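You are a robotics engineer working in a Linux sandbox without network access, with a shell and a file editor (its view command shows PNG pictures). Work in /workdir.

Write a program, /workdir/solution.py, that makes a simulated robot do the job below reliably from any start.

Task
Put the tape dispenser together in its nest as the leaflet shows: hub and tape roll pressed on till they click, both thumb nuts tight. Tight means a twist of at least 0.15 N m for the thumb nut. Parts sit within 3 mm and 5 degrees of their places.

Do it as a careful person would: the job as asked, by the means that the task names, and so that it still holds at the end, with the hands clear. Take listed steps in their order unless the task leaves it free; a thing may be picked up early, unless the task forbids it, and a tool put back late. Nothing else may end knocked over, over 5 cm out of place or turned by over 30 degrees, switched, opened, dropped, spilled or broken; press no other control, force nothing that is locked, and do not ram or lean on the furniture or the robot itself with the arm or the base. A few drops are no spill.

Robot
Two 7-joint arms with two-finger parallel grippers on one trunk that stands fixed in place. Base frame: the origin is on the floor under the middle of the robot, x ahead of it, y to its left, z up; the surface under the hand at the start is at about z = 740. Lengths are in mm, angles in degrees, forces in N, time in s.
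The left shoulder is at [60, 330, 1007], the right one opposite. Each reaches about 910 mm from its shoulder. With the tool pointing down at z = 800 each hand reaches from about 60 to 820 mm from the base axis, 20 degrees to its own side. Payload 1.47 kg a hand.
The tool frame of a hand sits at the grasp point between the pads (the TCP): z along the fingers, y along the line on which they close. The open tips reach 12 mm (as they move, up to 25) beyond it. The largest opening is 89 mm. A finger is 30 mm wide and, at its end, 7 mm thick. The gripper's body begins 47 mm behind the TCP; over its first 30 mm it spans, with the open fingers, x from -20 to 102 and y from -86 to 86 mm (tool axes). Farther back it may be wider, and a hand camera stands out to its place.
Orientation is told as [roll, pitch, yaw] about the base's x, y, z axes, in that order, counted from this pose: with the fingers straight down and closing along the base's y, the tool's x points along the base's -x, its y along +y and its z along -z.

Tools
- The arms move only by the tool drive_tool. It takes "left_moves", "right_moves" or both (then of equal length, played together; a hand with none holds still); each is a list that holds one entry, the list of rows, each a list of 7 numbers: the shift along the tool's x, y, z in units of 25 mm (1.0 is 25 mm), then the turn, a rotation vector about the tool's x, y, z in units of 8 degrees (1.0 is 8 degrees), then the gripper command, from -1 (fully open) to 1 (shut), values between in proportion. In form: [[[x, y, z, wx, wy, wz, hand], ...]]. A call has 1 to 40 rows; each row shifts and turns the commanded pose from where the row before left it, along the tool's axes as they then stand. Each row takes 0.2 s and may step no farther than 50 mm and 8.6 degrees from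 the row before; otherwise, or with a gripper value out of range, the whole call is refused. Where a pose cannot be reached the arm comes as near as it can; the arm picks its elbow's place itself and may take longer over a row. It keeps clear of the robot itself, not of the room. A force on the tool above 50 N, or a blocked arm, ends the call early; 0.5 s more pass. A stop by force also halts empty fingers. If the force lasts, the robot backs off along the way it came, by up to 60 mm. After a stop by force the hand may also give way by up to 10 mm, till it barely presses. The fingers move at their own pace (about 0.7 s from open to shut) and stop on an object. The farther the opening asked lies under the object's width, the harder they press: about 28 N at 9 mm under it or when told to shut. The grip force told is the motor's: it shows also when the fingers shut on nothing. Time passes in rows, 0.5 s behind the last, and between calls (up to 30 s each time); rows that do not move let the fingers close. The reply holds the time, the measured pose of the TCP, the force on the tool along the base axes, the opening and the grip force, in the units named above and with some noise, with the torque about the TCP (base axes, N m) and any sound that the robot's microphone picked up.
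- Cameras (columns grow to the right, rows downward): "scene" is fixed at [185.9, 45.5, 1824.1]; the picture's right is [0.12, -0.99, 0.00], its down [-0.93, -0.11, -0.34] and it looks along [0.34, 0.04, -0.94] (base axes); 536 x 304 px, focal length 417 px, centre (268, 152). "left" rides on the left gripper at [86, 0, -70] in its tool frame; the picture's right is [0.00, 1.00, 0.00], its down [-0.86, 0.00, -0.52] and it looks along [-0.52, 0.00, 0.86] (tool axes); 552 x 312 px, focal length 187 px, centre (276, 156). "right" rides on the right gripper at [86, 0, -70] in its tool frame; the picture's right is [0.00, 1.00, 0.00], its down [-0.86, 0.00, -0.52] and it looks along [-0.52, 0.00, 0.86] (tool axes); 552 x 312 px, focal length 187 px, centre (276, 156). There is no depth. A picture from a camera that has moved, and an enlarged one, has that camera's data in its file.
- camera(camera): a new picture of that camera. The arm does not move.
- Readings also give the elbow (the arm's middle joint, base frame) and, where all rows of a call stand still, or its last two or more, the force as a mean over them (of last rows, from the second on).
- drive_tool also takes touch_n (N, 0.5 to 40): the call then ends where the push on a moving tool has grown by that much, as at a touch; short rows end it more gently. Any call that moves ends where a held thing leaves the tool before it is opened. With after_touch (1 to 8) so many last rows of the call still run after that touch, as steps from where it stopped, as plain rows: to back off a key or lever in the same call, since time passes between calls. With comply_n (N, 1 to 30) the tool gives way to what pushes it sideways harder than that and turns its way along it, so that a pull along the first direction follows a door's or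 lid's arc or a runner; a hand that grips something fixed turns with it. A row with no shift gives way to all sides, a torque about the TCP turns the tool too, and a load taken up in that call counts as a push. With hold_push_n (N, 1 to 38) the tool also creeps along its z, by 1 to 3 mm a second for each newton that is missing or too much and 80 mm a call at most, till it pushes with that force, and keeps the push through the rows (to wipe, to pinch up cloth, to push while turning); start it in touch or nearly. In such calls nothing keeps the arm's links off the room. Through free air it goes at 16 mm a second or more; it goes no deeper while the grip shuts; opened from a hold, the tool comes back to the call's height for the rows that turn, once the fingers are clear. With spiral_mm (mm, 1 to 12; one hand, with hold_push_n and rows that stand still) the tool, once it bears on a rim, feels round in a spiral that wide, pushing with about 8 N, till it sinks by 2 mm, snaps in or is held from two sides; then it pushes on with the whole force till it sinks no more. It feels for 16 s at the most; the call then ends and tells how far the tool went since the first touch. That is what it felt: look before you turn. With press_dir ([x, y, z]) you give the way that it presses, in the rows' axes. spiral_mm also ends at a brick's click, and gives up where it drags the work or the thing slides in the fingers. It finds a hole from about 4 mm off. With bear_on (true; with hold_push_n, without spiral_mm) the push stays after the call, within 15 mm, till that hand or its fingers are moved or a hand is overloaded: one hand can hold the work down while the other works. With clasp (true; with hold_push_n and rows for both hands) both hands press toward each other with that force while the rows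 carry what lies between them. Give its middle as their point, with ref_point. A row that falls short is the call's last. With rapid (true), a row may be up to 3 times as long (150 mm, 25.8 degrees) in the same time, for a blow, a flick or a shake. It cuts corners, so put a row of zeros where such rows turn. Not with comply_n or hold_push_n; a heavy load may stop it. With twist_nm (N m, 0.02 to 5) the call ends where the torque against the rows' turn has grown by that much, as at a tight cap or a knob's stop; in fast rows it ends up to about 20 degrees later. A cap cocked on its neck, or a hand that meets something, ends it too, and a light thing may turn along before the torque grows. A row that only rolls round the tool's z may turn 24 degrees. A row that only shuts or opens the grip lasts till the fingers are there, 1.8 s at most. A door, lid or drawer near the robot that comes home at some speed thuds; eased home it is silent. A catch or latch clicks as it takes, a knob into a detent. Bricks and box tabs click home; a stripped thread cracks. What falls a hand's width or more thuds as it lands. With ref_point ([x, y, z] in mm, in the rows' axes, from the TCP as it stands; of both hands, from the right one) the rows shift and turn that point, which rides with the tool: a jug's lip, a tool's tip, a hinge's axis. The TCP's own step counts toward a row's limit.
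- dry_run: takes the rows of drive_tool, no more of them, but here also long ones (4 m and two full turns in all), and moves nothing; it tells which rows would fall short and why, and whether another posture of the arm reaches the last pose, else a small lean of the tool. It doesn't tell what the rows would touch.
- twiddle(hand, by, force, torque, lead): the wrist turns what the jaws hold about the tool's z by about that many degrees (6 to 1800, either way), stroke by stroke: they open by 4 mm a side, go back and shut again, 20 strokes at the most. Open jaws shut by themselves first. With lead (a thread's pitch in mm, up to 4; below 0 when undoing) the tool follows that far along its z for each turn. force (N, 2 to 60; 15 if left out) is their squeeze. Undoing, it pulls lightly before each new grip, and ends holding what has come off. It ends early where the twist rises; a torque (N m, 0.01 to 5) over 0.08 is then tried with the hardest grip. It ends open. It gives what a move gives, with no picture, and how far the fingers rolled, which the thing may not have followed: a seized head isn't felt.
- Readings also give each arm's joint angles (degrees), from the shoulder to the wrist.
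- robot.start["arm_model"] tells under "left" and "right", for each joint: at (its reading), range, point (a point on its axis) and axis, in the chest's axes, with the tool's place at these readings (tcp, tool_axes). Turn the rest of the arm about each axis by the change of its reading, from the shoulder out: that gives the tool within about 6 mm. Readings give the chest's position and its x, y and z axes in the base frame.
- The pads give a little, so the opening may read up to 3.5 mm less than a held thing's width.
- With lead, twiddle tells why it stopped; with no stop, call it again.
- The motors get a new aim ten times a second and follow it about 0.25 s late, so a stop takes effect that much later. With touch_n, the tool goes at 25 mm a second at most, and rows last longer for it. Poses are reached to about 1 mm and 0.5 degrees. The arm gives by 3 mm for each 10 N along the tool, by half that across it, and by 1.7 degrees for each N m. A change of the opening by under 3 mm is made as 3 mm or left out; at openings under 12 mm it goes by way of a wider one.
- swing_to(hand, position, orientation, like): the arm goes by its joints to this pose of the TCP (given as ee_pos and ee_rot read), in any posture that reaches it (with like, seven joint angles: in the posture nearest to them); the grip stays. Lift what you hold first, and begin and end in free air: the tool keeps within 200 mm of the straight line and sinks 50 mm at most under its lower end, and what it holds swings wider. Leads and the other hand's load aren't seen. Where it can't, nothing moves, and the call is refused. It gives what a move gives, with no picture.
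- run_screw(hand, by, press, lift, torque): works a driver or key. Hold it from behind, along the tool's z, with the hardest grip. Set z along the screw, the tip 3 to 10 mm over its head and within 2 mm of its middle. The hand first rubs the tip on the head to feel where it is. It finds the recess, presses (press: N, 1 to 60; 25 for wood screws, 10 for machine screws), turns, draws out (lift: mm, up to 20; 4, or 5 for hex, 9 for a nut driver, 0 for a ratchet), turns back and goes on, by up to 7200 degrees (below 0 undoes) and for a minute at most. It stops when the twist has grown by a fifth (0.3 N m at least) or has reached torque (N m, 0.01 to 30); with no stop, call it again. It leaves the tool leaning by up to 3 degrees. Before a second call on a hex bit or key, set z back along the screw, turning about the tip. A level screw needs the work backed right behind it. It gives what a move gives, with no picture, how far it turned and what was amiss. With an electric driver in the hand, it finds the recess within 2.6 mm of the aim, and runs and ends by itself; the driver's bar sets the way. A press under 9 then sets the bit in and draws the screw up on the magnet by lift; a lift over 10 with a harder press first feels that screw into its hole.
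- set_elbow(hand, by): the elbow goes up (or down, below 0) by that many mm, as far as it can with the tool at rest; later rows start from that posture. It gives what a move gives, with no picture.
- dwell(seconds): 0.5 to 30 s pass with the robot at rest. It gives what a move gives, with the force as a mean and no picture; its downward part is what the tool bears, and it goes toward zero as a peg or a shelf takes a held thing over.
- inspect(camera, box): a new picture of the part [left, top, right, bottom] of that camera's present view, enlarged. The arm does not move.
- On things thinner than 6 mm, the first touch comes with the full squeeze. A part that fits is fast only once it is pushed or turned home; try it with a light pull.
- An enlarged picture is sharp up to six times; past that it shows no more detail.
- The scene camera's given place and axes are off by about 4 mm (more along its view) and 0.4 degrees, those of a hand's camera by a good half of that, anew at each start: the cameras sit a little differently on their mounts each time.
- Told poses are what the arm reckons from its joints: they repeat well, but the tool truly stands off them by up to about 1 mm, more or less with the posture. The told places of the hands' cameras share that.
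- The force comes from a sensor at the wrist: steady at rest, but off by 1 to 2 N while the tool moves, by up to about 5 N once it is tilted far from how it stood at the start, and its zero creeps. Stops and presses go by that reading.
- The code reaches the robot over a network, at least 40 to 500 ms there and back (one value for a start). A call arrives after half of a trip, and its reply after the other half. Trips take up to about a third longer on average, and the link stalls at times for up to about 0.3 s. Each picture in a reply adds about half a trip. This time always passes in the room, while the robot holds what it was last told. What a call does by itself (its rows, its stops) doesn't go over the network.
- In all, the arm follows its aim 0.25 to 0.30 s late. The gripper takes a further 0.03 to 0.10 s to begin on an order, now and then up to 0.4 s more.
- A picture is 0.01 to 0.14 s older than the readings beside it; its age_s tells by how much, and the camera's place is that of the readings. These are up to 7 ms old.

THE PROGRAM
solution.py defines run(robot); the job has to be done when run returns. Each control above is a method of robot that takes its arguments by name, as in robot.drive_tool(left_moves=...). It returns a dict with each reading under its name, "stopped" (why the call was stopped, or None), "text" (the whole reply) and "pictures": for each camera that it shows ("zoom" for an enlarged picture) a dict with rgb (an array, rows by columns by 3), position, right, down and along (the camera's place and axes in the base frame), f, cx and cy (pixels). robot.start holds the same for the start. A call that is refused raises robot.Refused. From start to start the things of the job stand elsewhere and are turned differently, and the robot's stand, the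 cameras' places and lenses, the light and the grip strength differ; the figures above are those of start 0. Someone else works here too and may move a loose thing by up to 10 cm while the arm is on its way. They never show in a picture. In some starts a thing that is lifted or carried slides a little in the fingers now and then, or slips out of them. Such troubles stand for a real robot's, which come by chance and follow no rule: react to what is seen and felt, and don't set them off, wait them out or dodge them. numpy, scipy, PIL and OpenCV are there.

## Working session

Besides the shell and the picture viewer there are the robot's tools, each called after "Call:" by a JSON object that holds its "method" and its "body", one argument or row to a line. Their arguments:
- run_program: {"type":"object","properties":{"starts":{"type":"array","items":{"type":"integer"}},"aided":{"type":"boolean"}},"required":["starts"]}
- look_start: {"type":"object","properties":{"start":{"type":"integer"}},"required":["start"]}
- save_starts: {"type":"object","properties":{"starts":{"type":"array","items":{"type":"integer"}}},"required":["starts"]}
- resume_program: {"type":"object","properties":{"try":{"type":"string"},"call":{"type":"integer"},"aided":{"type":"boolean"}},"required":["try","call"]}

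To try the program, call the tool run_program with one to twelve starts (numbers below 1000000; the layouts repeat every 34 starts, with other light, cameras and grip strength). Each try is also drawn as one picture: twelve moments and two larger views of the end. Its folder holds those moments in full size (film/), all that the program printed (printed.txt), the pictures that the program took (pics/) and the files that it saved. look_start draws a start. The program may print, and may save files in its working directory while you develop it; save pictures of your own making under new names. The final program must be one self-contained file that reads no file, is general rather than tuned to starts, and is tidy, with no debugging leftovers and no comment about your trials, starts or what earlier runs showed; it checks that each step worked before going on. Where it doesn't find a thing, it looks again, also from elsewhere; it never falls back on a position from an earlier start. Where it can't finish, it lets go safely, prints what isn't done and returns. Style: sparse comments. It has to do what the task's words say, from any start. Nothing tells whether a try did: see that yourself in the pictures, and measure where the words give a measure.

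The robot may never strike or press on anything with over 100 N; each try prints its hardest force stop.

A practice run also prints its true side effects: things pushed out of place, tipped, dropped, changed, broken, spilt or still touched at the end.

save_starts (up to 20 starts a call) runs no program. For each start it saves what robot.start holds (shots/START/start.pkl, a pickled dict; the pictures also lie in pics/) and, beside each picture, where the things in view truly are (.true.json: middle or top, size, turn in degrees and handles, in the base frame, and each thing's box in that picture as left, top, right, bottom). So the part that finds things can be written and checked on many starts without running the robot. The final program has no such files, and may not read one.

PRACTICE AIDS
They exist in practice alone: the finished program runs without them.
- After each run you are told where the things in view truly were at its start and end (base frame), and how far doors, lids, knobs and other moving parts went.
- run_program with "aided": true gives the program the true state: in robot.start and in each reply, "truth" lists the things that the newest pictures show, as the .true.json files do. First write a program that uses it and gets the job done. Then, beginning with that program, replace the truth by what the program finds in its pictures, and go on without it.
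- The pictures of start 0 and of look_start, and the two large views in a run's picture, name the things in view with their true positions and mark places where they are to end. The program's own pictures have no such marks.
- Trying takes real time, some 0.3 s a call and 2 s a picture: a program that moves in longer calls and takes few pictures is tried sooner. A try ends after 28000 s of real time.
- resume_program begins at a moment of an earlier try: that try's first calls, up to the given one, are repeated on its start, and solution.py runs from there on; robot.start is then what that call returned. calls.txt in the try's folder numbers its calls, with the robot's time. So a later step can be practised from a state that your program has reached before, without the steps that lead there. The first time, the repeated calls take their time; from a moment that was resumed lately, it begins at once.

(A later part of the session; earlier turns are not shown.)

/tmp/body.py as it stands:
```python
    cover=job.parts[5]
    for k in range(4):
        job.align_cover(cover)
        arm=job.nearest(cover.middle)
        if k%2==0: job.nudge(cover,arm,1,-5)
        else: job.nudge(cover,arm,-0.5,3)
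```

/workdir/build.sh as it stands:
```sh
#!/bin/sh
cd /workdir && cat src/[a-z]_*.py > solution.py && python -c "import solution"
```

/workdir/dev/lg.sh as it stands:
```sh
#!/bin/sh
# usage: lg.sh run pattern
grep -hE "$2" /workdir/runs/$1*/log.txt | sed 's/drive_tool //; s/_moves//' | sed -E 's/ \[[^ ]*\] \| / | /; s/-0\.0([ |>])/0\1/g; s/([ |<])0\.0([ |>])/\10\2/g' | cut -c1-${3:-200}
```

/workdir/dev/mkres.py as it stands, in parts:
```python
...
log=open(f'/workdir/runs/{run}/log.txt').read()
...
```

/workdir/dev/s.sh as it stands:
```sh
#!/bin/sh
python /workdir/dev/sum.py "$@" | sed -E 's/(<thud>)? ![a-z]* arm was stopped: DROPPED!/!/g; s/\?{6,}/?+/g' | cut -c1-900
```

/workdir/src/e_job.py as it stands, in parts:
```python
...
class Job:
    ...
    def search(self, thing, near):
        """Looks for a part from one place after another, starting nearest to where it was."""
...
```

Call:
{"method": "run_program", "body": {
  "starts": [123,124,125,126,127,128,129,130,131,132,134,135]
}}

```text
start 123: the program ran to its end; ended at 1124 s after 612 calls; force stops 0; side effects: none; picture: runs/032_start123/film.png
truly, at the start (base frame, mm): dispenser frame middle [478.0, 211.0, 776.0], turned 16.0 degrees; guide sleeve middle [766.0, 105.0, 765.0], turned 78.0 degrees; rubber roller middle [675.0, 88.0, 765.0], turned -35.0 degrees; palm cover middle [658.0, 184.0, 765.0], turned 118.0 degrees; side plate middle [710.0, -370.0, 746.0], turned -5.0 degrees; roll hub middle [482.0, -227.0, 759.0], turned 176.0 degrees; spare tape roll middle [430.0, -405.0, 764.0], turned -175.0 degrees; thumb nut middle [474.0, -127.0, 746.0], turned 75.0 degrees; thumb nut middle [772.0, -22.0, 746.0], turned 1.0 degrees; plate rest middle [710.0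, -230.0, 747.0], turned -90.0 degrees
truly, at the end (base frame, mm): dispenser frame middle [593.0, -59.0, 788.0], turned -90.0 degrees; guide sleeve middle [545.0, -31.0, 783.0], turned 120.0 degrees; rubber roller middle [557.0, -7.0, 783.0], turned -125.0 degrees; palm cover middle [628.0, -86.0, 783.0], turned -90.0 degrees; side plate middle [594.0, -19.0, 815.0], turned -90.0 degrees; roll hub middle [590.0, -85.0, 777.0], turned 176.0 degrees; spare tape roll middle [590.0, -85.0, 784.0], turned -148.0 degrees; thumb nut middle [631.0, -42.0, 819.0], turned 72.0 degrees; thumb nut middle [557.0, -7.0, 818.0], turned -5.0 degrees
The dispenser is assembled.

start 124: the program ran to its end; ended at 1535 s after 873 calls; force stops 1, the hardest at 54 N; side effects: none; picture: runs/032_start124/film.png
truly, at the start (base frame, mm): dispenser frame middle [564.0, 392.0, 776.0], turned -84.0 degrees; guide sleeve middle [513.0, 33.0, 765.0], turned 158.0 degrees; rubber roller middle [813.0, 74.0, 765.0], turned -66.0 degrees; palm cover middle [774.0, 273.0, 765.0], turned 134.0 degrees; side plate middle [709.0, -319.0, 746.0], turned -112.0 degrees; roll hub middle [620.0, -98.0, 759.0], turned 175.0 degrees; spare tape roll middle [476.0, -142.0, 764.0], turned -137.0 degrees; thumb nut middle [825.0, -156.0, 746.0], turned 99.0 degrees; thumb nut middle [677.0, -227.0, 746.0], turned 92.0 degrees
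truly, at the end (base frame, mm): dispenser frame middle [675.0, 64.0, 794.0], turned -66.0 degrees; guide sleeve middle [619.0, 69.0, 788.0], turned 174.0 degrees; rubber roller middle [620.0, 96.0, 788.0], turned -155.0 degrees; palm cover middle [715.0, 54.0, 788.0], turned -69.0 degrees; side plate middle [659.0, 100.0, 821.0], turned -66.0 degrees; roll hub middle [683.0, 39.0, 783.0], turned -149.0 degrees; spare tape roll middle [683.0, 39.0, 789.0], turned -99.0 degrees; thumb nut middle [702.0, 95.0, 824.0], turned 114.0 degrees; thumb nut middle [620.0, 97.0, 824.0], turned 76.0 degrees
Stopped: the fingers met something at the thumb nut.
Not done: thumb nut.

start 125: the program ran to its end; ended at 1189 s after 661 calls; force stops 0; side effects: none; picture: runs/032_start125/film.png
truly, at the start (base frame, mm): dispenser frame middle [520.0, 312.0, 776.0], turned 14.0 degrees; guide sleeve middle [668.0, -18.0, 765.0], turned 153.0 degrees; rubber roller middle [648.0, 351.0, 765.0], turned 93.0 degrees; palm cover middle [793.0, 94.0, 765.0], turned 109.0 degrees; side plate middle [637.0, 112.0, 758.0], turned -150.0 degrees; roll hub middle [831.0, -237.0, 759.0], turned -143.0 degrees; spare tape roll middle [448.0, -136.0, 764.0], turned -132.0 degrees; thumb nut middle [619.0, -73.0, 746.0], turned -31.0 degrees; thumb nut middle [441.0, -301.0, 746.0], turned 50.0 degrees; plate rest middle [760.0, -80.0, 747.0], turned -90.0 degrees
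truly, at the end (base frame, mm): dispenser frame middle [643.0, 91.0, 788.0], turned -89.0 degrees; guide sleeve middle [594.0, 118.0, 783.0], turned 166.0 degrees; rubber roller middle [606.0, 143.0, 783.0], turned -6.0 degrees; palm cover middle [678.0, 65.0, 783.0], turned -89.0 degrees; side plate middle [643.0, 131.0, 815.0], turned -89.0 degrees; roll hub middle [640.0, 65.0, 777.0], turned -90.0 degrees; spare tape roll middle [640.0, 65.0, 784.0], turned -102.0 degrees; thumb nut middle [606.0, 142.0, 818.0], turned -35.0 degrees; thumb nut middle [681.0, 108.0, 819.0], turned 26.0 degrees
The dispenser is assembled.

start 126: the program ran to its end; ended at 927 s after 607 calls; force stops 0; side effects: none; picture: runs/032_start126/film.png
truly, at the start (base frame, mm): dispenser frame middle [620.0, 277.0, 776.0], turned -95.0 degrees; guide sleeve middle [557.0, 83.0, 765.0], turned 2.0 degrees; rubber roller middle [519.0, 316.0, 765.0], turned 52.0 degrees; palm cover middle [768.0, 88.0, 765.0], turned 150.0 degrees; side plate middle [626.0, -90.0, 746.0], turned 120.0 degrees; roll hub middle [833.0, -240.0, 759.0], turned -111.0 degrees; spare tape roll middle [699.0, -345.0, 764.0], turned -180.0 degrees; thumb nut middle [517.0, -91.0, 746.0], turned -166.0 degrees; thumb nut middle [725.0, -211.0, 746.0], turned -83.0 degrees
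truly, at the end (base frame, mm): dispenser frame middle [643.0, 91.0, 788.0], turned -90.0 degrees; guide sleeve middle [595.0, 119.0, 783.0], turned -13.0 degrees; rubber roller middle [606.0, 143.0, 783.0], turned 113.0 degrees; palm cover middle [678.0, 64.0, 783.0], turned -89.0 degrees; side plate middle [644.0, 131.0, 815.0], turned -90.0 degrees; roll hub middle [640.0, 65.0, 777.0], turned -66.0 degrees; spare tape roll middle [640.0, 65.0, 784.0], turned -152.0 degrees; thumb nut middle [681.0, 108.0, 819.0], turned -155.0 degrees; thumb nut middle [607.0, 143.0, 818.0], turned -103.0 degrees
The dispenser is assembled.

start 127: the program ran to its end; ended at 1048 s after 628 calls; force stops 0; side effects: none; picture: runs/032_start127/film.png
truly, at the start (base frame, mm): dispenser frame middle [393.0, 242.0, 776.0], turned 73.0 degrees; guide sleeve middle [789.0, -109.0, 765.0], turned 7.0 degrees; rubber roller middle [718.0, 351.0, 765.0], turned -10.0 degrees; palm cover middle [749.0, 41.0, 765.0], turned -135.0 degrees; side plate middle [671.0, -116.0, 758.0], turned -102.0 degrees; roll hub middle [487.0, -201.0, 759.0], turned -40.0 degrees; spare tape roll middle [678.0, -249.0, 764.0], turned 88.0 degrees; thumb nut middle [747.0, -359.0, 746.0], turned -147.0 degrees; thumb nut middle [692.0, -368.0, 746.0], turned 90.0 degrees; plate rest middle [705.0, -107.0, 747.0], turned -77.0 degrees
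truly, at the end (base frame, mm): dispenser frame middle [593.0, 41.0, 788.0], turned -90.0 degrees; guide sleeve middle [545.0, 69.0, 783.0], turned 121.0 degrees; rubber roller middle [557.0, 92.0, 783.0], turned -114.0 degrees; palm cover middle [629.0, 14.0, 783.0], turned -89.0 degrees; side plate middle [594.0, 80.0, 815.0], turned -90.0 degrees; roll hub middle [590.0, 15.0, 777.0], turned -10.0 degrees; spare tape roll middle [590.0, 15.0, 784.0], turned 119.0 degrees; thumb nut middle [631.0, 58.0, 819.0], turned -102.0 degrees; thumb nut middle [557.0, 93.0, 818.0], turned 57.0 degrees
The dispenser is assembled.

start 128: the program ran to its end; ended at 1017 s after 655 calls; force stops 0; side effects: none; picture: runs/032_start128/film.png
truly, at the start (base frame, mm): dispenser frame middle [524.0, 278.0, 776.0], turned 170.0 degrees; guide sleeve middle [684.0, 124.0, 765.0], turned 44.0 degrees; rubber roller middle [764.0, 238.0, 765.0], turned 38.0 degrees; palm cover middle [713.0, 58.0, 765.0], turned 150.0 degrees; side plate middle [628.0, -242.0, 746.0], turned 33.0 degrees; roll hub middle [423.0, -182.0, 759.0], turned 141.0 degrees; spare tape roll middle [417.0, 32.0, 764.0], turned -178.0 degrees; thumb nut middle [799.0, -321.0, 746.0], turned 1.0 degrees; thumb nut middle [702.0, -362.0, 746.0], turned -89.0 degrees
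truly, at the end (base frame, mm): dispenser frame middle [593.0, 41.0, 788.0], turned -90.0 degrees; guide sleeve middle [545.0, 68.0, 783.0], turned 105.0 degrees; rubber roller middle [557.0, 93.0, 783.0], turned -83.0 degrees; palm cover middle [628.0, 14.0, 783.0], turned -90.0 degrees; side plate middle [594.0, 80.0, 815.0], turned -90.0 degrees; roll hub middle [590.0, 15.0, 777.0], turned 171.0 degrees; spare tape roll middle [590.0, 15.0, 784.0], turned 168.0 degrees; thumb nut middle [631.0, 58.0, 819.0], turned 30.0 degrees; thumb nut middle [557.0, 93.0, 818.0], turned -98.0 degrees
The dispenser is assembled.

start 129: the program ran to its end; ended at 969 s after 638 calls; force stops 0; side effects: none; picture: runs/032_start129/film.png
truly, at the start (base frame, mm): dispenser frame middle [500.0, 329.0, 776.0], turned 79.0 degrees; guide sleeve middle [766.0, 360.0, 765.0], turned 14.0 degrees; rubber roller middle [810.0, -13.0, 765.0], turned -29.0 degrees; palm cover middle [748.0, 268.0, 765.0], turned -116.0 degrees; side plate middle [589.0, -27.0, 755.0], turned -153.0 degrees; roll hub middle [522.0, -260.0, 759.0], turned 117.0 degrees; spare tape roll middle [710.0, -297.0, 764.0], turned 171.0 degrees; thumb nut middle [813.0, -189.0, 746.0], turned 174.0 degrees; thumb nut middle [685.0, -152.0, 746.0], turned -165.0 degrees; plate rest middle [760.0, -80.0, 747.0], turned -90.0 degrees
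truly, at the end (base frame, mm): dispenser frame middle [643.0, 90.0, 788.0], turned -90.0 degrees; guide sleeve middle [595.0, 118.0, 783.0], turned 43.0 degrees; rubber roller middle [607.0, 142.0, 783.0], turned -70.0 degrees; palm cover middle [678.0, 64.0, 783.0], turned -90.0 degrees; side plate middle [644.0, 130.0, 815.0], turned -90.0 degrees; roll hub middle [640.0, 64.0, 777.0], turned 147.0 degrees; spare tape roll middle [640.0, 64.0, 784.0], turned -158.0 degrees; thumb nut middle [681.0, 107.0, 819.0], turned -169.0 degrees; thumb nut middle [607.0, 142.0, 818.0], turned 167.0 degrees
The dispenser is assembled.

start 130: the program ran to its end; ended at 1032 s after 645 calls; force stops 0; side effects: none; picture: runs/032_start130/film.png
truly, at the start (base frame, mm): dispenser frame middle [419.0, 342.0, 776.0], turned 12.0 degrees; guide sleeve middle [760.0, -11.0, 765.0], turned -106.0 degrees; rubber roller middle [476.0, 111.0, 765.0], turned 13.0 degrees; palm cover middle [580.0, 112.0, 765.0], turned 172.0 degrees; side plate middle [648.0, -186.0, 756.0], turned 36.0 degrees; roll hub middle [488.0, -178.0, 759.0], turned -50.0 degrees; spare tape roll middle [557.0, -399.0, 764.0], turned -30.0 degrees; thumb nut middle [427.0, -17.0, 746.0], turned -107.0 degrees; thumb nut middle [792.0, -231.0, 746.0], turned -54.0 degrees; plate rest middle [620.0, -232.0, 747.0], turned -105.0 degrees
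truly, at the end (base frame, mm): dispenser frame middle [593.0, -10.0, 788.0], turned -90.0 degrees; guide sleeve middle [545.0, 18.0, 783.0], turned 0.0 degrees; rubber roller middle [557.0, 42.0, 783.0], turned 42.0 degrees; palm cover middle [628.0, -36.0, 783.0], turned -90.0 degrees; side plate middle [594.0, 30.0, 815.0], turned -89.0 degrees; roll hub middle [590.0, -36.0, 777.0], turned -49.0 degrees; spare tape roll middle [590.0, -36.0, 784.0], turned 0.0 degrees; thumb nut middle [557.0, 42.0, 818.0], turned -87.0 degrees; thumb nut middle [631.0, 8.0, 819.0], turned -85.0 degrees; plate rest middle [620.0, -232.0, 747.0], turned -105.0 degrees
The dispenser is assembled.

start 131: the program ran to its end; ended at 1275 s after 761 calls; force stops 0; side effects: none; picture: runs/032_start131/film.png
truly, at the start (base frame, mm): dispenser frame middle [410.0, 295.0, 776.0], turned 47.0 degrees; guide sleeve middle [530.0, 151.0, 765.0], turned 37.0 degrees; rubber roller middle [709.0, 205.0, 765.0], turned 92.0 degrees; palm cover middle [462.0, 81.0, 765.0], turned -12.0 degrees; side plate middle [586.0, 63.0, 758.0], turned 76.0 degrees; roll hub middle [742.0, -1.0, 759.0], turned -30.0 degrees; spare tape roll middle [364.0, -308.0, 764.0], turned -162.0 degrees; thumb nut middle [443.0, -95.0, 746.0], turned -62.0 degrees; thumb nut middle [697.0, -425.0, 746.0], turned 97.0 degrees; plate rest middle [710.0, -130.0, 747.0], turned -90.0 degrees
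truly, at the end (base frame, mm): dispenser frame middle [593.0, 41.0, 788.0], turned -90.0 degrees; guide sleeve middle [545.0, 69.0, 783.0], turned 25.0 degrees; rubber roller middle [557.0, 93.0, 783.0], turned 176.0 degrees; palm cover middle [628.0, 15.0, 783.0], turned -90.0 degrees; side plate middle [594.0, 81.0, 815.0], turned -90.0 degrees; roll hub middle [590.0, 15.0, 777.0], turned -48.0 degrees; spare tape roll middle [590.0, 15.0, 784.0], turned -133.0 degrees; thumb nut middle [631.0, 58.0, 819.0], turned -71.0 degrees; thumb nut middle [557.0, 93.0, 818.0], turned 95.0 degrees
The dispenser is assembled.

start 132: the program ran to its end; ended at 992 s after 631 calls; force stops 0; side effects: none; picture: runs/032_start132/film.png
truly, at the start (base frame, mm): dispenser frame middle [688.0, 294.0, 776.0], turned -78.0 degrees; guide sleeve middle [734.0, 166.0, 765.0], turned 138.0 degrees; rubber roller middle [486.0, 367.0, 765.0], turned -17.0 degrees; palm cover middle [789.0, 129.0, 765.0], turned -80.0 degrees; side plate middle [726.0, -296.0, 746.0], turned 117.0 degrees; roll hub middle [621.0, -63.0, 759.0], turned 120.0 degrees; spare tape roll middle [577.0, -229.0, 764.0], turned 153.0 degrees; thumb nut middle [692.0, -194.0, 746.0], turned 96.0 degrees; thumb nut middle [523.0, -39.0, 746.0], turned 54.0 degrees; plate rest middle [760.0, -80.0, 747.0], turned -90.0 degrees
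truly, at the end (base frame, mm): dispenser frame middle [643.0, 91.0, 788.0], turned -89.0 degrees; guide sleeve middle [594.0, 118.0, 783.0], turned 121.0 degrees; rubber roller middle [606.0, 143.0, 783.0], turned -121.0 degrees; palm cover middle [677.0, 65.0, 783.0], turned -91.0 degrees; side plate middle [643.0, 131.0, 815.0], turned -89.0 degrees; roll hub middle [640.0, 65.0, 777.0], turned 136.0 degrees; spare tape roll middle [640.0, 65.0, 784.0], turned -174.0 degrees; thumb nut middle [681.0, 108.0, 819.0], turned 116.0 degrees; thumb nut middle [606.0, 142.0, 818.0], turned 58.0 degrees
The dispenser is assembled.

start 134: the program ran to its end; ended at 956 s after 664 calls; force stops 0; side effects: none; picture: runs/032_start134/film.png
truly, at the start (base frame, mm): dispenser frame middle [415.0, 78.0, 776.0], turned -78.0 degrees; guide sleeve middle [676.0, 228.0, 765.0], turned 167.0 degrees; rubber roller middle [707.0, 136.0, 765.0], turned 141.0 degrees; palm cover middle [595.0, 215.0, 765.0], turned -139.0 degrees; side plate middle [698.0, -167.0, 756.0], turned -82.0 degrees; roll hub middle [741.0, -364.0, 759.0], turned -84.0 degrees; spare tape roll middle [381.0, -110.0, 764.0], turned -82.0 degrees; thumb nut middle [373.0, -207.0, 746.0], turned -61.0 degrees; thumb nut middle [659.0, -419.0, 746.0], turned -37.0 degrees; plate rest middle [722.0, -204.0, 747.0], turned -58.0 degrees
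truly, at the end (base frame, mm): dispenser frame middle [593.0, -9.0, 788.0], turned -90.0 degrees; guide sleeve middle [546.0, 18.0, 783.0], turned 150.0 degrees; rubber roller middle [557.0, 42.0, 783.0], turned 52.0 degrees; palm cover middle [628.0, -36.0, 783.0], turned -90.0 degrees; side plate middle [594.0, 31.0, 815.0], turned -90.0 degrees; roll hub middle [590.0, -35.0, 777.0], turned -68.0 degrees; spare tape roll middle [590.0, -35.0, 784.0], turned -83.0 degrees; thumb nut middle [631.0, 8.0, 819.0], turned -45.0 degrees; thumb nut middle [557.0, 43.0, 818.0], turned -39.0 degrees
The dispenser is assembled.

start 135: the program ran to its end; ended at 1112 s after 700 calls; force stops 0; side effects: none; picture: runs/032_start135/film.png
truly, at the start (base frame, mm): dispenser frame middle [511.0, 402.0, 776.0], turned -68.0 degrees; guide sleeve middle [475.0, 117.0, 765.0], turned 44.0 degrees; rubber roller middle [738.0, 81.0, 765.0], turned 86.0 degrees; palm cover middle [724.0, 284.0, 765.0], turned 37.0 degrees; side plate middle [363.0, -245.0, 746.0], turned 89.0 degrees; roll hub middle [594.0, -117.0, 759.0], turned -128.0 degrees; spare tape roll middle [727.0, -265.0, 764.0], turned -21.0 degrees; thumb nut middle [498.0, -151.0, 746.0], turned -77.0 degrees; thumb nut middle [423.0, -25.0, 746.0], turned 160.0 degrees; plate rest middle [710.0, -130.0, 747.0], turned -90.0 degrees
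truly, at the end (base frame, mm): dispenser frame middle [593.0, 41.0, 788.0], turned -89.0 degrees; guide sleeve middle [545.0, 68.0, 783.0], turned 45.0 degrees; rubber roller middle [557.0, 92.0, 783.0], turned -17.0 degrees; palm cover middle [628.0, 15.0, 783.0], turned -89.0 degrees; side plate middle [593.0, 80.0, 815.0], turned -90.0 degrees; roll hub middle [590.0, 15.0, 777.0], turned -97.0 degrees; spare tape roll middle [590.0, 15.0, 784.0], turned 9.0 degrees; thumb nut middle [556.0, 92.0, 818.0], turned -64.0 degrees; thumb nut middle [631.0, 58.0, 819.0], turned 108.0 degrees
The dispenser is assembled.
```

```bash
cd /workdir/dev && ./s.sh $(ls ../runs | tail -1 | cut -c1-3)
```

```text
032:123  FRAMEl.@ HUBr. ROLLr. SLEEVEl10. ROLLERl. COVERl10.(5.1)(-3.3)(-0.0) PLATEr. NUTl20. 2167 2208 NUTl. 2136 2179(-3.2)(-0.2)
032:124  FRAMEl.@ HUBr. ROLLr. SLEEVEl. ROLLERl28.@ COVERl !fingers met something at palm cover!?{0.79 z740} COVERl.(3.0)(-0.5) PLATEr10. NUTr10. 2186 2225 NUTr20.<FORCE> 2132 2210 !thumb nut does not get tight! !thumb nut does not get tight! !thumb nut does not get tight! !fingers met something at thumb nut! !fingers met something at thumb nut! !fingers met something at thumb nut! !fingers met something at thumb nut! ###Lost: the fingers met something at the thumb nut
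032:125  PLATE*l<thud> !held thing left tool!?{0.86 z750} FRAMEl. HUBr20<thud> !held thing left tool!?{0.97 z740} HUBr[z6 p0 m0.7]. ROLLl. SLEEVEl. ROLLERl.. COVER*l20 COVERl.(0.7) PLATEl.. NUTl. 2177 2217 NUTr20. 2142 2183(-2.8)(0.1)
032:126  FRAMEl.@ HUBr20. ROLLr. SLEEVEl. ROLLERl. COVERl10.(1.8)(0.5) PLATEl10. NUTr10. 2168 2210 NUTl. 1800 2144 2186(-3.0)(0.3)
032:127  FRAMEl. HUBr. ROLLr. SLEEVEr20. ROLLERl. COVERl10.(-2.2)(0.1) PLATEl. NUTr. 2201 2213 2224 2235 2241 NUTr. 2144 2187(-3.1)(-1.4)(0.9)
032:128  FRAMEl. HUBr. ROLLr. SLEEVEl. ROLLERl10..@ COVERl.(2.9)(-3.1)(-0.8) PLATEr. NUTr. 1785 2177 2217 NUTr10. 1840 2149 2192(-1.9)(-0.3)
032:129  FRAMEl. HUBr. ROLLr. SLEEVEl10. ROLLER*r28 ROLLERl !fingers missed rubber roller!?{0.95 z740} ROLLERl. COVERl[z2 p-3 m0.8].(0.4) PLATEl. NUTr10. 2182 2222 NUTr20. 2158 2200(-3.3)(0.2)
032:130  FRAMEl. HUBr. ROLLr. SLEEVEr20. ROLLERr. COVERr.(4.0)(-0.3) PLATEr. NUTl. 1874 2177 2183 2189 2196 2197 NUTr10. 1932 2151 2192(-3.6)(-1.7)(-0.9)
032:131  !no hand can take side plate!?{0.18 z752}{0.94 z752} PLATE*l FRAMEl..@.@.@ HUBl20 !fingers missed hub!?{0.96 z740} HUBl10. ROLLr. SLEEVEl. ROLLERl. COVERr !held thing left tool!??{0.81 z758} COVER*r44 COVERr.(1.1) PLATEr. NUTr. 1872 2175 2181 2186 2192 2192 NUTl.@ 2015 2146 2187(-3.1)(-0.0)
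032:132  FRAMEl. HUBr. ROLLr. SLEEVEl. ROLLERl. COVER*l28[z-3 p0 m0.9] COVERl.(3.2)(-0.3) PLATEr10[z2 p-5 m0.8]. NUTl. 2188 2196 2205 2214 2217 NUTr20. 2136 2178(-2.6)(-1.1)
032:134  FRAMEl. HUBr !fingers missed hub!?{0.96 z740} HUBr. ROLLr. SLEEVEl. ROLLERl. COVERl.(1.6)(-0.4) PLATEr. NUTr. 1784 2184 2225 NUTr. 1901 2158 2199(-3.5)(-0.8)
032:135  FRAMEl !held thing left tool!?{0.88 z740} FRAMEl. HUBr. ROLLr. SLEEVEl. ROLLERl10. COVERl.(2.4)(0.7) PLATEr. NUTl.@ 1681 2175 2184 2193 2202 2205 NUTl !fingers missed thumb nut!?{0.79 z740} NUTl. 2147 2188(-2.6)(-1.3)(0.2)
```

```bash
cd /workdir/dev && grep -B14 -A22 -m1 'passed its limit' ../runs/032_start124/log.txt | sed 's/drive_tool //' | cut -c1-420; ./lg.sh 032_start124 'confirm|TROUBLE' | tail -14
```

```text
# stroke 1728.08 144.14 True [1.30 -0.40 -0.50] [0.03 0.02 -0.04] 22.80 
585 left_moves=1 -> t=879.6 [681.1,108.6,838.9] [0.1,-0.1,88.2] [0.0,0.3,0.0] [-0.04,-0.01,-0.03] 26.4 [7.7,46.5,18.2,72.4,-14.8,63.5,-64.5] | 
586 left_moves=8 -> t=881.8 [681.5,108.2,838.6] [-0.2,-0.1,-127.3] [-0.2,-0.1,0.6] [0.0,-0.04,-0.03] 26.4 [25.0,45.6,-8.2,72.2,6.6,62.9,69.0] | 
587 left_moves=1 -> t=882.9 [681.0,108.7,838.7] [-0.2,-0.1,-127.5] [-0.4,0.9,0.3] [-0.01,0.01,-0.06] 22.8 [25.0,45.5,-8.1,72.4,6.5,62.7,68.8] | 
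588 left_moves=8 twist_nm=0.12 -> t=885.3 [681.4,108.4,838.6] [-0.1,0.1,88.5] [-0.3,-0.7,0.9] [0.02,-0.09,0.0] 22.8 [7.5,46.4,18.3,72.7,-14.7,63.1,-64.3] | 
# stroke 1871.92 143.84 True [-0.10 -0.60 0.30] [0.02 -0.09 0.00] 22.80 
589 left_moves=1 -> t=886.6 [681.4,108.5,838.3] [-0.1,0.1,88.5] [-0.5,0.0,0.9] [0.01,-0.09,-0.02] 26.9 [7.6,46.4,18.3,72.7,-14.7,63.0,-64.4] | 
590 left_moves=8 -> t=888.9 [680.9,108.2,838.4] [-0.2,0.2,-127.5] [-0.3,0.1,0.3] [-0.02,-0.05,-0.02] 26.9 [25.2,45.4,-8.3,72.6,6.4,62.5,68.9] | 
591 left_moves=1 -> t=890.0 [681.1,108.3,838.4] [-0.2,0.2,-127.6] [0.0,0.1,0.3] [0.0,-0.03,-0.01] 22.8 [25.2,45.4,-8.2,72.6,6.3,62.5,68.8] | 
592 left_moves=25 twist_nm=0.12 -> t=896.0 [681.4,108.5,838.1] [-0.1,0.0,88.4] [-0.3,0.3,0.1] [0.01,-0.06,0.0] 22.8 [7.6,46.5,18.2,72.6,-14.8,63.1,-64.4] | 
# stroke 2015.86 143.94 True [0.00 0.20 -0.20] [0.01 -0.06 0.00] 22.80 
593 left_moves=1 -> t=897.0 [681.2,108.2,838.1] [-0.1,0.0,88.4] [0.0,-0.1,0.4] [0.03,-0.01,-0.02] 26.4 [7.7,46.5,18.2,72.6,-14.8,63.1,-64.4] | 
594 left_moves=8 -> t=899.3 [681.6,108.4,838.2] [-0.1,-0.1,-127.4] [-0.4,0.0,0.8] [0.0,-0.06,-0.02] 26.9 [25.0,45.5,-8.2,72.4,6.7,62.6,68.8] | 
595 left_moves=1 -> t=900.4 [681.4,108.6,838.3] [-0.1,-0.1,-127.5] [0.1,-0.1,0.6] [0.03,-0.02,0.0] 22.3 [25.0,45.5,-8.1,72.4,6.6,62.6,68.7] | 
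596 left_moves=25 twist_nm=0.12 -> t=906.8 [682.0,108.8,841.6] [-0.4,0.0,115.7] [-0.8,0.4,5.0] [0.11,0.06,-0.03] 22.8 [10.9,45.6,13.2,72.6,-10.9,62.8,-39.0] | stopped in row 21 (left hand): the force on the tool passed its limit at 54 N (the readings are from after the stop); the commanded pose is now the measured one
# stroke 2132.50 116.64 False [-0.40 0.40 4.20] [0.11 0.06 -0.03] 22.80 
597 left_moves=1 -> t=908.5 [681.9,108.7,841.7] [-0.5,0.0,115.7] [0.1,0.3,0.1] [-0.05,-0.01,-0.03] 26.9 [11.0,45.4,13.2,72.8,-11.0,62.6,-39.0] | 
598 left_moves=7 -> t=910.6 [680.4,108.6,838.8] [0.0,-0.2,-127.4] [0.5,-0.1,2.3] [-0.04,-0.03,-0.04] 27.6 [24.9,45.2,-8.1,72.9,6.7,62.4,68.7] | 
599 left_moves=1 -> t=911.8 [680.7,108.7,839.0] [0.0,-0.2,-127.5] [0.4,-0.3,3.0] [0.02,0.02,-0.03] 22.8 [24.9,45.3,-8.0,72.8,6.7,62.5,68.6] | 
600 left_moves=8 twist_nm=0.35 -> t=914.1 [680.2,108.9,839.0] [-0.3,0.0,-141.3] [0.2,0.4,3.2] [0.02,0.01,0.02] 22.8 [23.4,45.2,-5.6,72.7,4.3,62.6,56.1] | 
# stroke 2146.14 13.64 True [-0.30 0.50 0.90] [0.02 0.01 0.02] 22.80 
601 left_moves=1 -> t=915.1 [680.2,108.9,838.4] [0.1,-0.3,-141.3] [-0.2,0.1,1.9] [-0.04,-0.13,-0.01] 26.9 [23.1,45.0,-5.4,73.0,4.7,62.2,55.8] | 
602 left_moves=2 -> t=916.3 [680.1,109.4,838.5] [-0.1,0.0,-127.2] [-0.7,1.4,1.6] [0.0,-0.07,-0.04] 26.9 [25.0,45.2,-8.1,73.0,6.5,62.4,69.0] | 
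603 left_moves=1 -> t=917.4 [680.1,107.6,839.2] [-0.1,-0.1,-127.9] [-0.2,-1.0,2.8] [0.01,-0.01,-0.06] 22.3 [25.0,45.3,-8.0,72.7,6.4,62.6,68.5] | 
604 left_moves=8 twist_nm=0.35 -> t=919.6 [680.6,109.3,839.2] [-0.2,-0.2,-141.6] [-0.3,0.5,3.3] [0.02,-0.04,0.0] 22.3 [23.2,45.2,-5.4,72.6,4.4,62.6,55.7] | 
# stroke 2160.08 13.94 True [0.40 -0.90 1.70] [0.02 -0.04 0.00] 22.30 
605 left_moves=1 -> t=920.7 [680.3,109.4,838.3] [-0.2,-0.2,-141.6] [-1.0,0.9,2.2] [0.0,-0.06,-0.02] 27.1 [23.2,45.2,-5.4,72.8,4.4,62.5,55.6] | 
606 left_moves=2 -> t=921.7 [680.6,109.3,838.3] [-0.1,-0.2,-127.4] [-1.3,1.4,2.5] [0.01,-0.08,-0.06] 27.6 [24.9,45.3,-8.0,72.7,6.5,62.6,68.8] | 
607 left_moves=1 -> t=922.8 [680.2,108.1,839.2] [-0.3,-0.2,-127.7] [-0.2,0.6,3.5] [0.01,0.11,-0.08] 23.3 [24.9,45.5,-7.9,72.3,6.5,63.0,68.7] | 
608 left_moves=8 twist_nm=0.35 -> t=925.0 [680.4,108.4,839.2] [-0.3,-0.3,-141.7] [0.1,-0.1,3.0] [0.01,0.03,0.02] 23.3 [23.2,45.4,-5.3,72.2,4.4,63.0,55.7] | 
# stroke 2174.12 14.04 True [1.40 -1.50 0.50] [0.01 0.03 0.02] 23.30 
609 left_moves=1 -> t=926.1 [680.5,107.9,838.6] [-0.2,-0.3,-141.7] [0.4,-0.7,1.9] [0.01,-0.07,-0.02] 26.9 [23.2,45.4,-5.3,72.3,4.4,62.8,55.7] | 
610 left_moves=2 -> t=927.9 [680.2,107.6,838.7] [-0.2,-0.3,-127.8] [0.1,1.4,2.4] [0.02,0.01,-0.05] 26.9 [24.8,45.5,-7.8,72.4,6.5,62.8,68.5] | 
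611 left_moves=1 -> t=929.1 [680.5,106.8,839.1] [-0.2,-0.3,-127.9] [-0.2,0.7,3.4] [-0.05,-0.02,-0.05] 22.8 [24.8,45.5,-7.8,72.2,6.5,62.9,68.4] | 
612 left_moves=16 twist_nm=0.18 -> t=934.2 [681.2,107.7,838.9] [-0.2,-0.1,-157.3] [2.9,-0.2,2.3] [0.01,-0.13,0.08] 22.8 [21.4,45.3,-2.5,72.3,1.9,62.6,41.4] | 
# stroke 2203.76 29.64 True [2.80 -1.60 -0.10] [0.01 -0.13 0.08] 22.80 
613 left_moves=1 -> t=935.3 [680.6,108.1,838.3] [-0.2,0.0,-157.3] [1.0,1.2,2.8] [-0.01,-0.05,0.0] 27.1 [21.4,45.1,-2.6,72.8,1.9,62.3,41.4] | 
# confirm <0.6 -0.3 0.1|0 0.0 0> 0.63 @24
# TROUBLE the fingers met something at the palm cover 
# confirm <0.9 1.4 0.3|0.1 0 2.8> 0.80 @32
# confirm <0.5 0.1 -0.1|0.2 0 0.2> 0.80 @41
# confirm <0.4 0.3 7.2|0 0 0> 0.82 @46
# confirm <-1.3 0.8 0.3|0 0 0> 0.68 @47
# confirm <-0.3 0.5 7.9|0 0 0> 0.83 @52
# TROUBLE the thumb nut does not get tight 
# TROUBLE the thumb nut does not get tight 
# TROUBLE the thumb nut does not get tight 
# TROUBLE the fingers met something at the thumb nut 
# TROUBLE the fingers met something at the thumb nut 
# TROUBLE the fingers met something at the thumb nut 
# TROUBLE the fingers met something at the thumb nut 
```

```bash
cd /workdir/dev && ./lg.sh 032_start124 '^# ' 130 | awk '/stroke 2132/{p=1} p' | grep -v settled | head -75; ./lg.sh 032_start124 'heard' 200 | tail -4; ls ../runs/032_start124/film
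```

```text
# stroke 2132.50 116.64 False [-0.40 0.40 4.20] [0.11 0.06 -0.03] 22.80 
# stroke 2146.14 13.64 True [-0.30 0.50 0.90] [0.02 0.01 0.02] 22.80 
# stroke 2160.08 13.94 True [0.40 -0.90 1.70] [0.02 -0.04 0.00] 22.30 
# stroke 2174.12 14.04 True [1.40 -1.50 0.50] [0.01 0.03 0.02] 23.30 
# stroke 2203.76 29.64 True [2.80 -1.60 -0.10] [0.01 -0.13 0.08] 22.80 
# stroke 2209.60 5.84 False [0.10 -1.10 -2.60] [-0.08 0.05 0.02] 22.80 
# stroke 2223.84 14.24 True [-0.20 -0.30 0.40] [0.02 -0.03 0.03] 22.30 
# stroke 2237.68 13.84 True [0.10 -1.40 -0.20] [-0.01 -0.02 0.03] 22.10 
# stroke 2251.72 14.04 True [0.40 -1.90 1.20] [-0.12 -0.02 0.04] 20.40 
# stroke 2281.66 29.94 True [0.00 -1.10 -0.60] [0.03 -0.04 -0.02] 0.00 
# stroke 2425.90 144.24 True [0.20 -0.20 0.50] [0.04 -0.03 -0.02] 0.00 
# stroke 2570.04 144.14 True [0.10 0.00 -0.10] [-0.02 -0.06 -0.02] 0.00 
# stroke 2714.38 144.34 True [-0.10 0.00 -0.30] [-0.04 -0.07 -0.02] 0.00 
# stroke 2858.52 144.14 True [-0.10 -0.20 -0.50] [0.00 -0.10 -0.02] 0.00 
# stroke 3002.66 144.14 True [-0.40 0.20 0.20] [0.00 -0.10 -0.02] 0.00 
# TROUBLE the thumb nut does not get tight 
# stroke 3146.60 143.94 True [0.00 0.10 -0.30] [0.06 -0.02 -0.01] 0.00 
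# stroke 3290.44 143.84 True [-0.10 0.00 -0.70] [-0.02 -0.12 -0.02] 0.00 
# stroke 3434.18 143.74 True [0.00 0.20 0.40] [0.01 -0.06 -0.02] 0.00 
# stroke 3577.92 143.74 True [-0.10 -0.10 0.20] [-0.02 -0.11 -0.03] 0.00 
# stroke 3722.06 144.14 True [0.10 -0.20 -0.30] [0.06 -0.04 -0.02] 0.00 
# stroke 3865.80 143.74 True [0.00 0.30 -0.10] [-0.03 -0.14 -0.03] 0.00 
# stroke 4009.84 144.04 True [0.30 0.00 -0.30] [-0.01 0.00 -0.03] 0.00 
# stroke 4153.78 143.94 True [0.30 0.40 -0.10] [-0.07 -0.08 -0.02] 0.00 
# stroke 4297.82 144.04 True [0.70 0.40 -0.40] [0.03 -0.04 -0.01] 0.00 
# stroke 4441.66 143.84 True [0.30 0.50 -0.30] [-0.02 -0.06 -0.02] 0.00 
# stroke 4585.70 144.04 True [-0.40 0.30 0.20] [-0.03 -0.08 -0.01] 0.00 
# stroke 4729.54 143.84 True [0.30 -0.50 0.40] [0.07 -0.03 -0.02] 0.00 
# stroke 4873.48 143.94 True [0.20 0.10 0.40] [0.01 -0.04 -0.02] 0.00 
# stroke 5017.12 143.64 True [0.30 -0.10 0.30] [-0.02 -0.04 -0.01] 0.00 
# stroke 5161.16 144.04 True [-0.30 -0.50 0.00] [0.04 -0.09 -0.02] 0.00 
# stroke 5304.90 143.74 True [0.40 -0.20 0.10] [0.04 -0.03 -0.01] 0.00 
# stroke 5448.94 144.04 True [-0.10 0.00 0.20] [-0.06 -0.10 -0.01] 0.00 
# stroke 5592.78 143.84 True [0.40 0.30 0.20] [0.00 -0.08 -0.01] 0.00 
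# stroke 5736.72 143.94 True [-0.10 -0.20 0.20] [0.02 -0.08 -0.02] 0.00 
# stroke 5880.86 144.14 True [0.10 0.20 0.40] [-0.05 -0.06 -0.01] 0.00 
# stroke 6025.00 144.14 True [0.20 -0.20 -0.40] [-0.01 -0.06 -0.01] 0.00 
# TROUBLE the thumb nut does not get tight 
# stroke 6169.14 144.14 True [-0.20 -0.70 -0.30] [0.03 -0.10 -0.01] 0.00 
# stroke 6313.08 143.94 True [0.20 -0.90 0.50] [-0.02 -0.07 -0.02] 0.00 
# stroke 6457.22 144.14 True [0.50 0.20 0.40] [-0.02 -0.04 -0.02] 0.00 
# stroke 6601.56 144.34 True [0.30 -0.80 0.00] [0.03 -0.01 -0.02] 0.00 
# stroke 6745.70 144.14 True [0.10 -0.10 -0.10] [-0.03 -0.01 -0.02] 0.00 
# stroke 6889.74 144.04 True [0.20 -0.20 0.30] [0.01 -0.03 -0.02] 0.00 
# stroke 7034.07 144.34 True [-0.70 -0.30 -0.80] [-0.01 -0.12 -0.01] 0.00 
# stroke 7178.11 144.04 True [-0.10 0.20 0.30] [-0.03 -0.06 -0.03] 0.00 
# stroke 7322.35 144.24 True [-0.20 -0.10 0.60] [0.00 -0.04 -0.02] 0.00 
# stroke 7466.39 144.04 True [0.50 -0.30 0.10] [0.00 -0.05 -0.01] 0.00 
# stroke 7610.33 143.94 True [-0.70 0.20 -0.50] [0.00 -0.11 -0.02] 0.00 
# stroke 7754.37 144.04 True [-0.30 0.20 -0.10] [-0.03 -0.09 -0.01] 0.00 
# stroke 7898.31 143.94 True [0.10 -0.10 0.20] [0.00 -0.04 -0.03] 0.00 
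# stroke 8042.45 144.14 True [-0.20 -0.10 -0.30] [0.01 -0.05 -0.03] 0.00 
# stroke 8186.69 144.24 True [-0.30 -0.10 -0.40] [-0.03 -0.06 -0.03] 0.00 
# stroke 8330.63 143.94 True [0.60 0.50 0.30] [-0.03 0.00 -0.03] 0.00 
# stroke 8474.87 144.24 True [0.50 -0.10 0.10] [0.01 -0.02 -0.02] 0.00 
# stroke 8619.01 144.14 True [-0.20 0.00 0.20] [-0.07 -0.04 -0.02] 0.00 
# stroke 8763.05 144.04 True [0.40 0.80 -0.70] [-0.09 -0.07 -0.03] 0.00 
# stroke 8907.09 144.04 True [-0.10 -0.70 0.40] [0.02 -0.05 -0.02] 0.00 
# TROUBLE the thumb nut does not get tight 
# TROUBLE the fingers met something at the thumb nut 
# TROUBLE the fingers met something at the thumb nut 
# TROUBLE the fingers met something at the thumb nut 
# TROUBLE the fingers met something at the thumb nut 
# Lost: the fingers met something at the thumb nut
# cpu 29
114 right=5 hold_push_n=30 bear_on=True -> t=194.5 [639.3,65.0,820.7] [0.1,0.4,-146.1] [-1.9,-1.5,30.4] [0.09,0.04,0.0] 0 | heard: snap
155 right=5 hold_push_n=25 bear_on=True -> t=253.2 [640.0,65.3,819.6] [-0.1,0.3,-145.9] [1.7,0.5,23.9] [-0.09,-0.06,0.03] 89.3 | heard: snap
00_0s.png
01_53s.png
02_88s.png
03_161s.png
04_252s.png
05_350s.png
06_543s.png
07_708s.png
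08_872s.png
09_1080s.png
10_1272s.png
11_1535s.png
```

View /workdir/runs/032_start124/film.png

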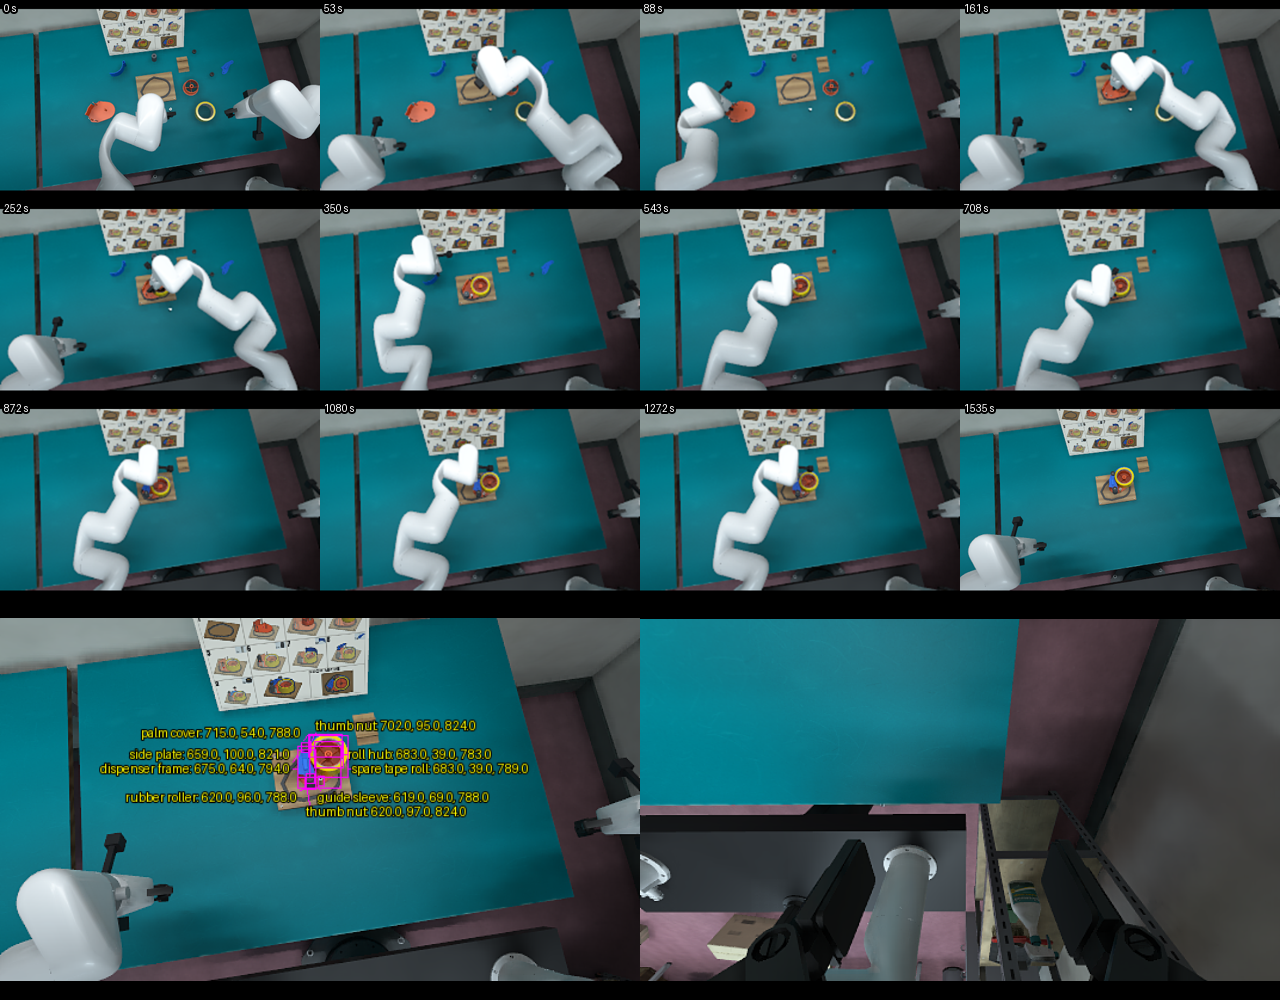

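```bash
cd /workdir/dev && python - <<'EOF'
import glob,re,numpy as np
Z=[];G=[];E=[]
for f in sorted(sum([glob.glob(f'/workdir/runs/{a}*/log.txt') for a in ('025','027','028','029','031','032')],[])):
    prev=''
    if '124' in f: continue
    for l in open(f):
        if l.startswith('# confirm') and prev.startswith('# stroke'): Z.append((float(re.search(r'<\S+ \S+ ([^|]+)',l)[1]),float(l.split('>')[1].split()[0])))
        if l.startswith('# stroke'):
            G.append(float(l.split(']')[2].split()[0]))
            if l.split()[4]=='False' and float(l.split()[2])<2120: E.append(l[9:].strip())
        if l[0]=='#': prev=l
print(len(Z),np.percentile(Z,(0,5,50,95,100),axis=0).T,np.percentile(G,(0,1,50,99,100))); print(len(E),*E[:14],sep='\n')
EOF
cat mkres.py drop_hook.py dropbuild.sh
```

```text
134 [[-0.7    0.     0.9    1.735  2.4  ]
 [ 0.67   0.72   0.78   0.81   0.82 ]] [21.8 22.  22.7 22.9 22.9]
57
1781.72 46.64 False [-1.60 -0.60 0.60] [-0.02 -0.12 -0.03] 22.40
1888.36 15.10 False [-0.50 0.70 0.20] [-0.12 -0.01 -0.05] 22.80
1798.31 66.13 False [0.40 0.50 -0.10] [0.00 0.05 -0.02] 22.70
2004.64 131.82 False [-1.10 0.20 -0.70] [0.00 -0.03 -0.04] 22.80
2028.34 14.97 False [-0.80 0.10 -0.30] [0.11 -0.05 -0.04] 22.80
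1885.90 16.11 False [-0.90 1.40 -0.30] [0.02 -0.08 -0.06] 22.30
1474.81 47.22 False [-0.90 -0.40 0.20] [-0.02 -0.12 0.00] 22.40
1481.11 43.69 False [-1.00 1.50 -0.40] [0.02 -0.10 -0.03] 22.40
1890.18 17.46 False [-0.30 1.70 -0.40] [0.05 0.14 -0.02] 22.00
1772.26 45.23 False [-0.50 -0.50 -0.20] [0.03 -0.13 -0.03] 22.40
2094.79 80.15 False [-0.30 1.90 0.70] [-0.03 -0.06 -0.06] 22.80
1929.80 51.27 False [-0.30 -0.60 0.60] [-0.02 -0.13 -0.01] 22.30
1959.02 89.13 False [-0.60 0.30 0.10] [-0.06 0.03 -0.04] 22.40
1841.05 35.47 False [-0.50 -0.30 0.30] [0.01 -0.04 -0.07] 22.80
"""usage: mkres.py RUN body.py : appends a resume harness (everything fitted) to solution.py"""
from show import *
import base64,zlib,subprocess
run=sys.argv[1]; N=load(run); s=pickle.load(open('/workdir/shots/0/start.pkl','rb'))
log=open(f'/workdir/runs/{run}/log.txt').read()
import re
mounts={m[1]:[float(x) for x in m[2].split()] for m in re.finditer(r'# calibrated (\w+) \[(.*?)\]',log)}
m=re.search(r'# calibrated left.*<(\S+) (\S+) .* (\S+)>',log); nest=[float(x) for x in m.groups()]
subprocess.run('/workdir/build.sh')
open('/workdir/solution.py','a').write(f'''
def _run(robot):
    robot.start=dict(robot.start); robot.start["arm_model"]={s['arm_model']!r}
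    robot.start["pictures"]={{side:robot.camera(camera=side)["pictures"][side] for side in ("left","right")}}
    job=Job(robot)
    for arm in job.arms: arm.mount[:]={mounts!r}[arm.side]
    job.nest.pose=flat_pose({nest[0]},{nest[1]},740,{nest[2]}); job.nest.fitted=True
    for t in job.parts: t.pose=job.seat(t); t.fitted=True
'''+open(sys.argv[2]).read())

_DROP = dict(done=set(), rng=None)
_play = Arm.play
def _play2(self, poses, **options):
    if _DROP['rng'] is None:
        _DROP['rng'] = np.random.default_rng(int(self.f * 1000 + self.eye[0, 3] * 1e5) % 100000)
    rng = _DROP['rng']
    if self.load and not options and len(poses) > 9 and id(self.load) not in _DROP['done']:
        _DROP['done'].add(id(self.load))
        if rng.random() < DROP_P.get(self.load.kind.name.split()[-1], 0):
            k = int(rng.integers(2, len(poses) - 1)); rows = []
            for i, T in enumerate(poses[:k + 3]):
                step, self.aim = inv(self.aim) @ T, T
                rows.append(np.r_[step[:3, 3] / 25, turn_vector(step[:3, :3]) / 8, 1 - 2 * (self.gap + 6) * (i >= k) / OPEN])
            self.read(self.robot.drive_tool(**{f"{self.side}_moves": [np.array(rows).tolist()]}))
            if self.stopped: self.aim = self.tool
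            self.jaws(0)
            self.stopped = 'DROPPED'
            return False
    return _play(self, poses, **options)
Arm.play = _play2
Job.tighten = lambda self, nut: None
Job.align_cover = lambda self, nut: None
_persist = Job.persist
def _persist2(self, step, thing):
    if getattr(thing, 'lost', 0): return
    try: _persist(self, step, thing)
    except Lost as e:
        _LOG.append('Lost: %s' % e); thing.lost = 1; self.park()
        if thing.kind in (FRAME, HUB): raise
Job.persist = _persist2
#!/bin/sh
cd /workdir && ./build.sh && cat dev/drop_hook.py >> solution.py && sed -i "s/key=lambda p: np.hypot(\*(p - near\[:2\]))):/key=lambda p: np.hypot(*(p - near[:2])))[:14]:/" solution.py && echo "DROP_P=dict($1)" >> solution.py
```

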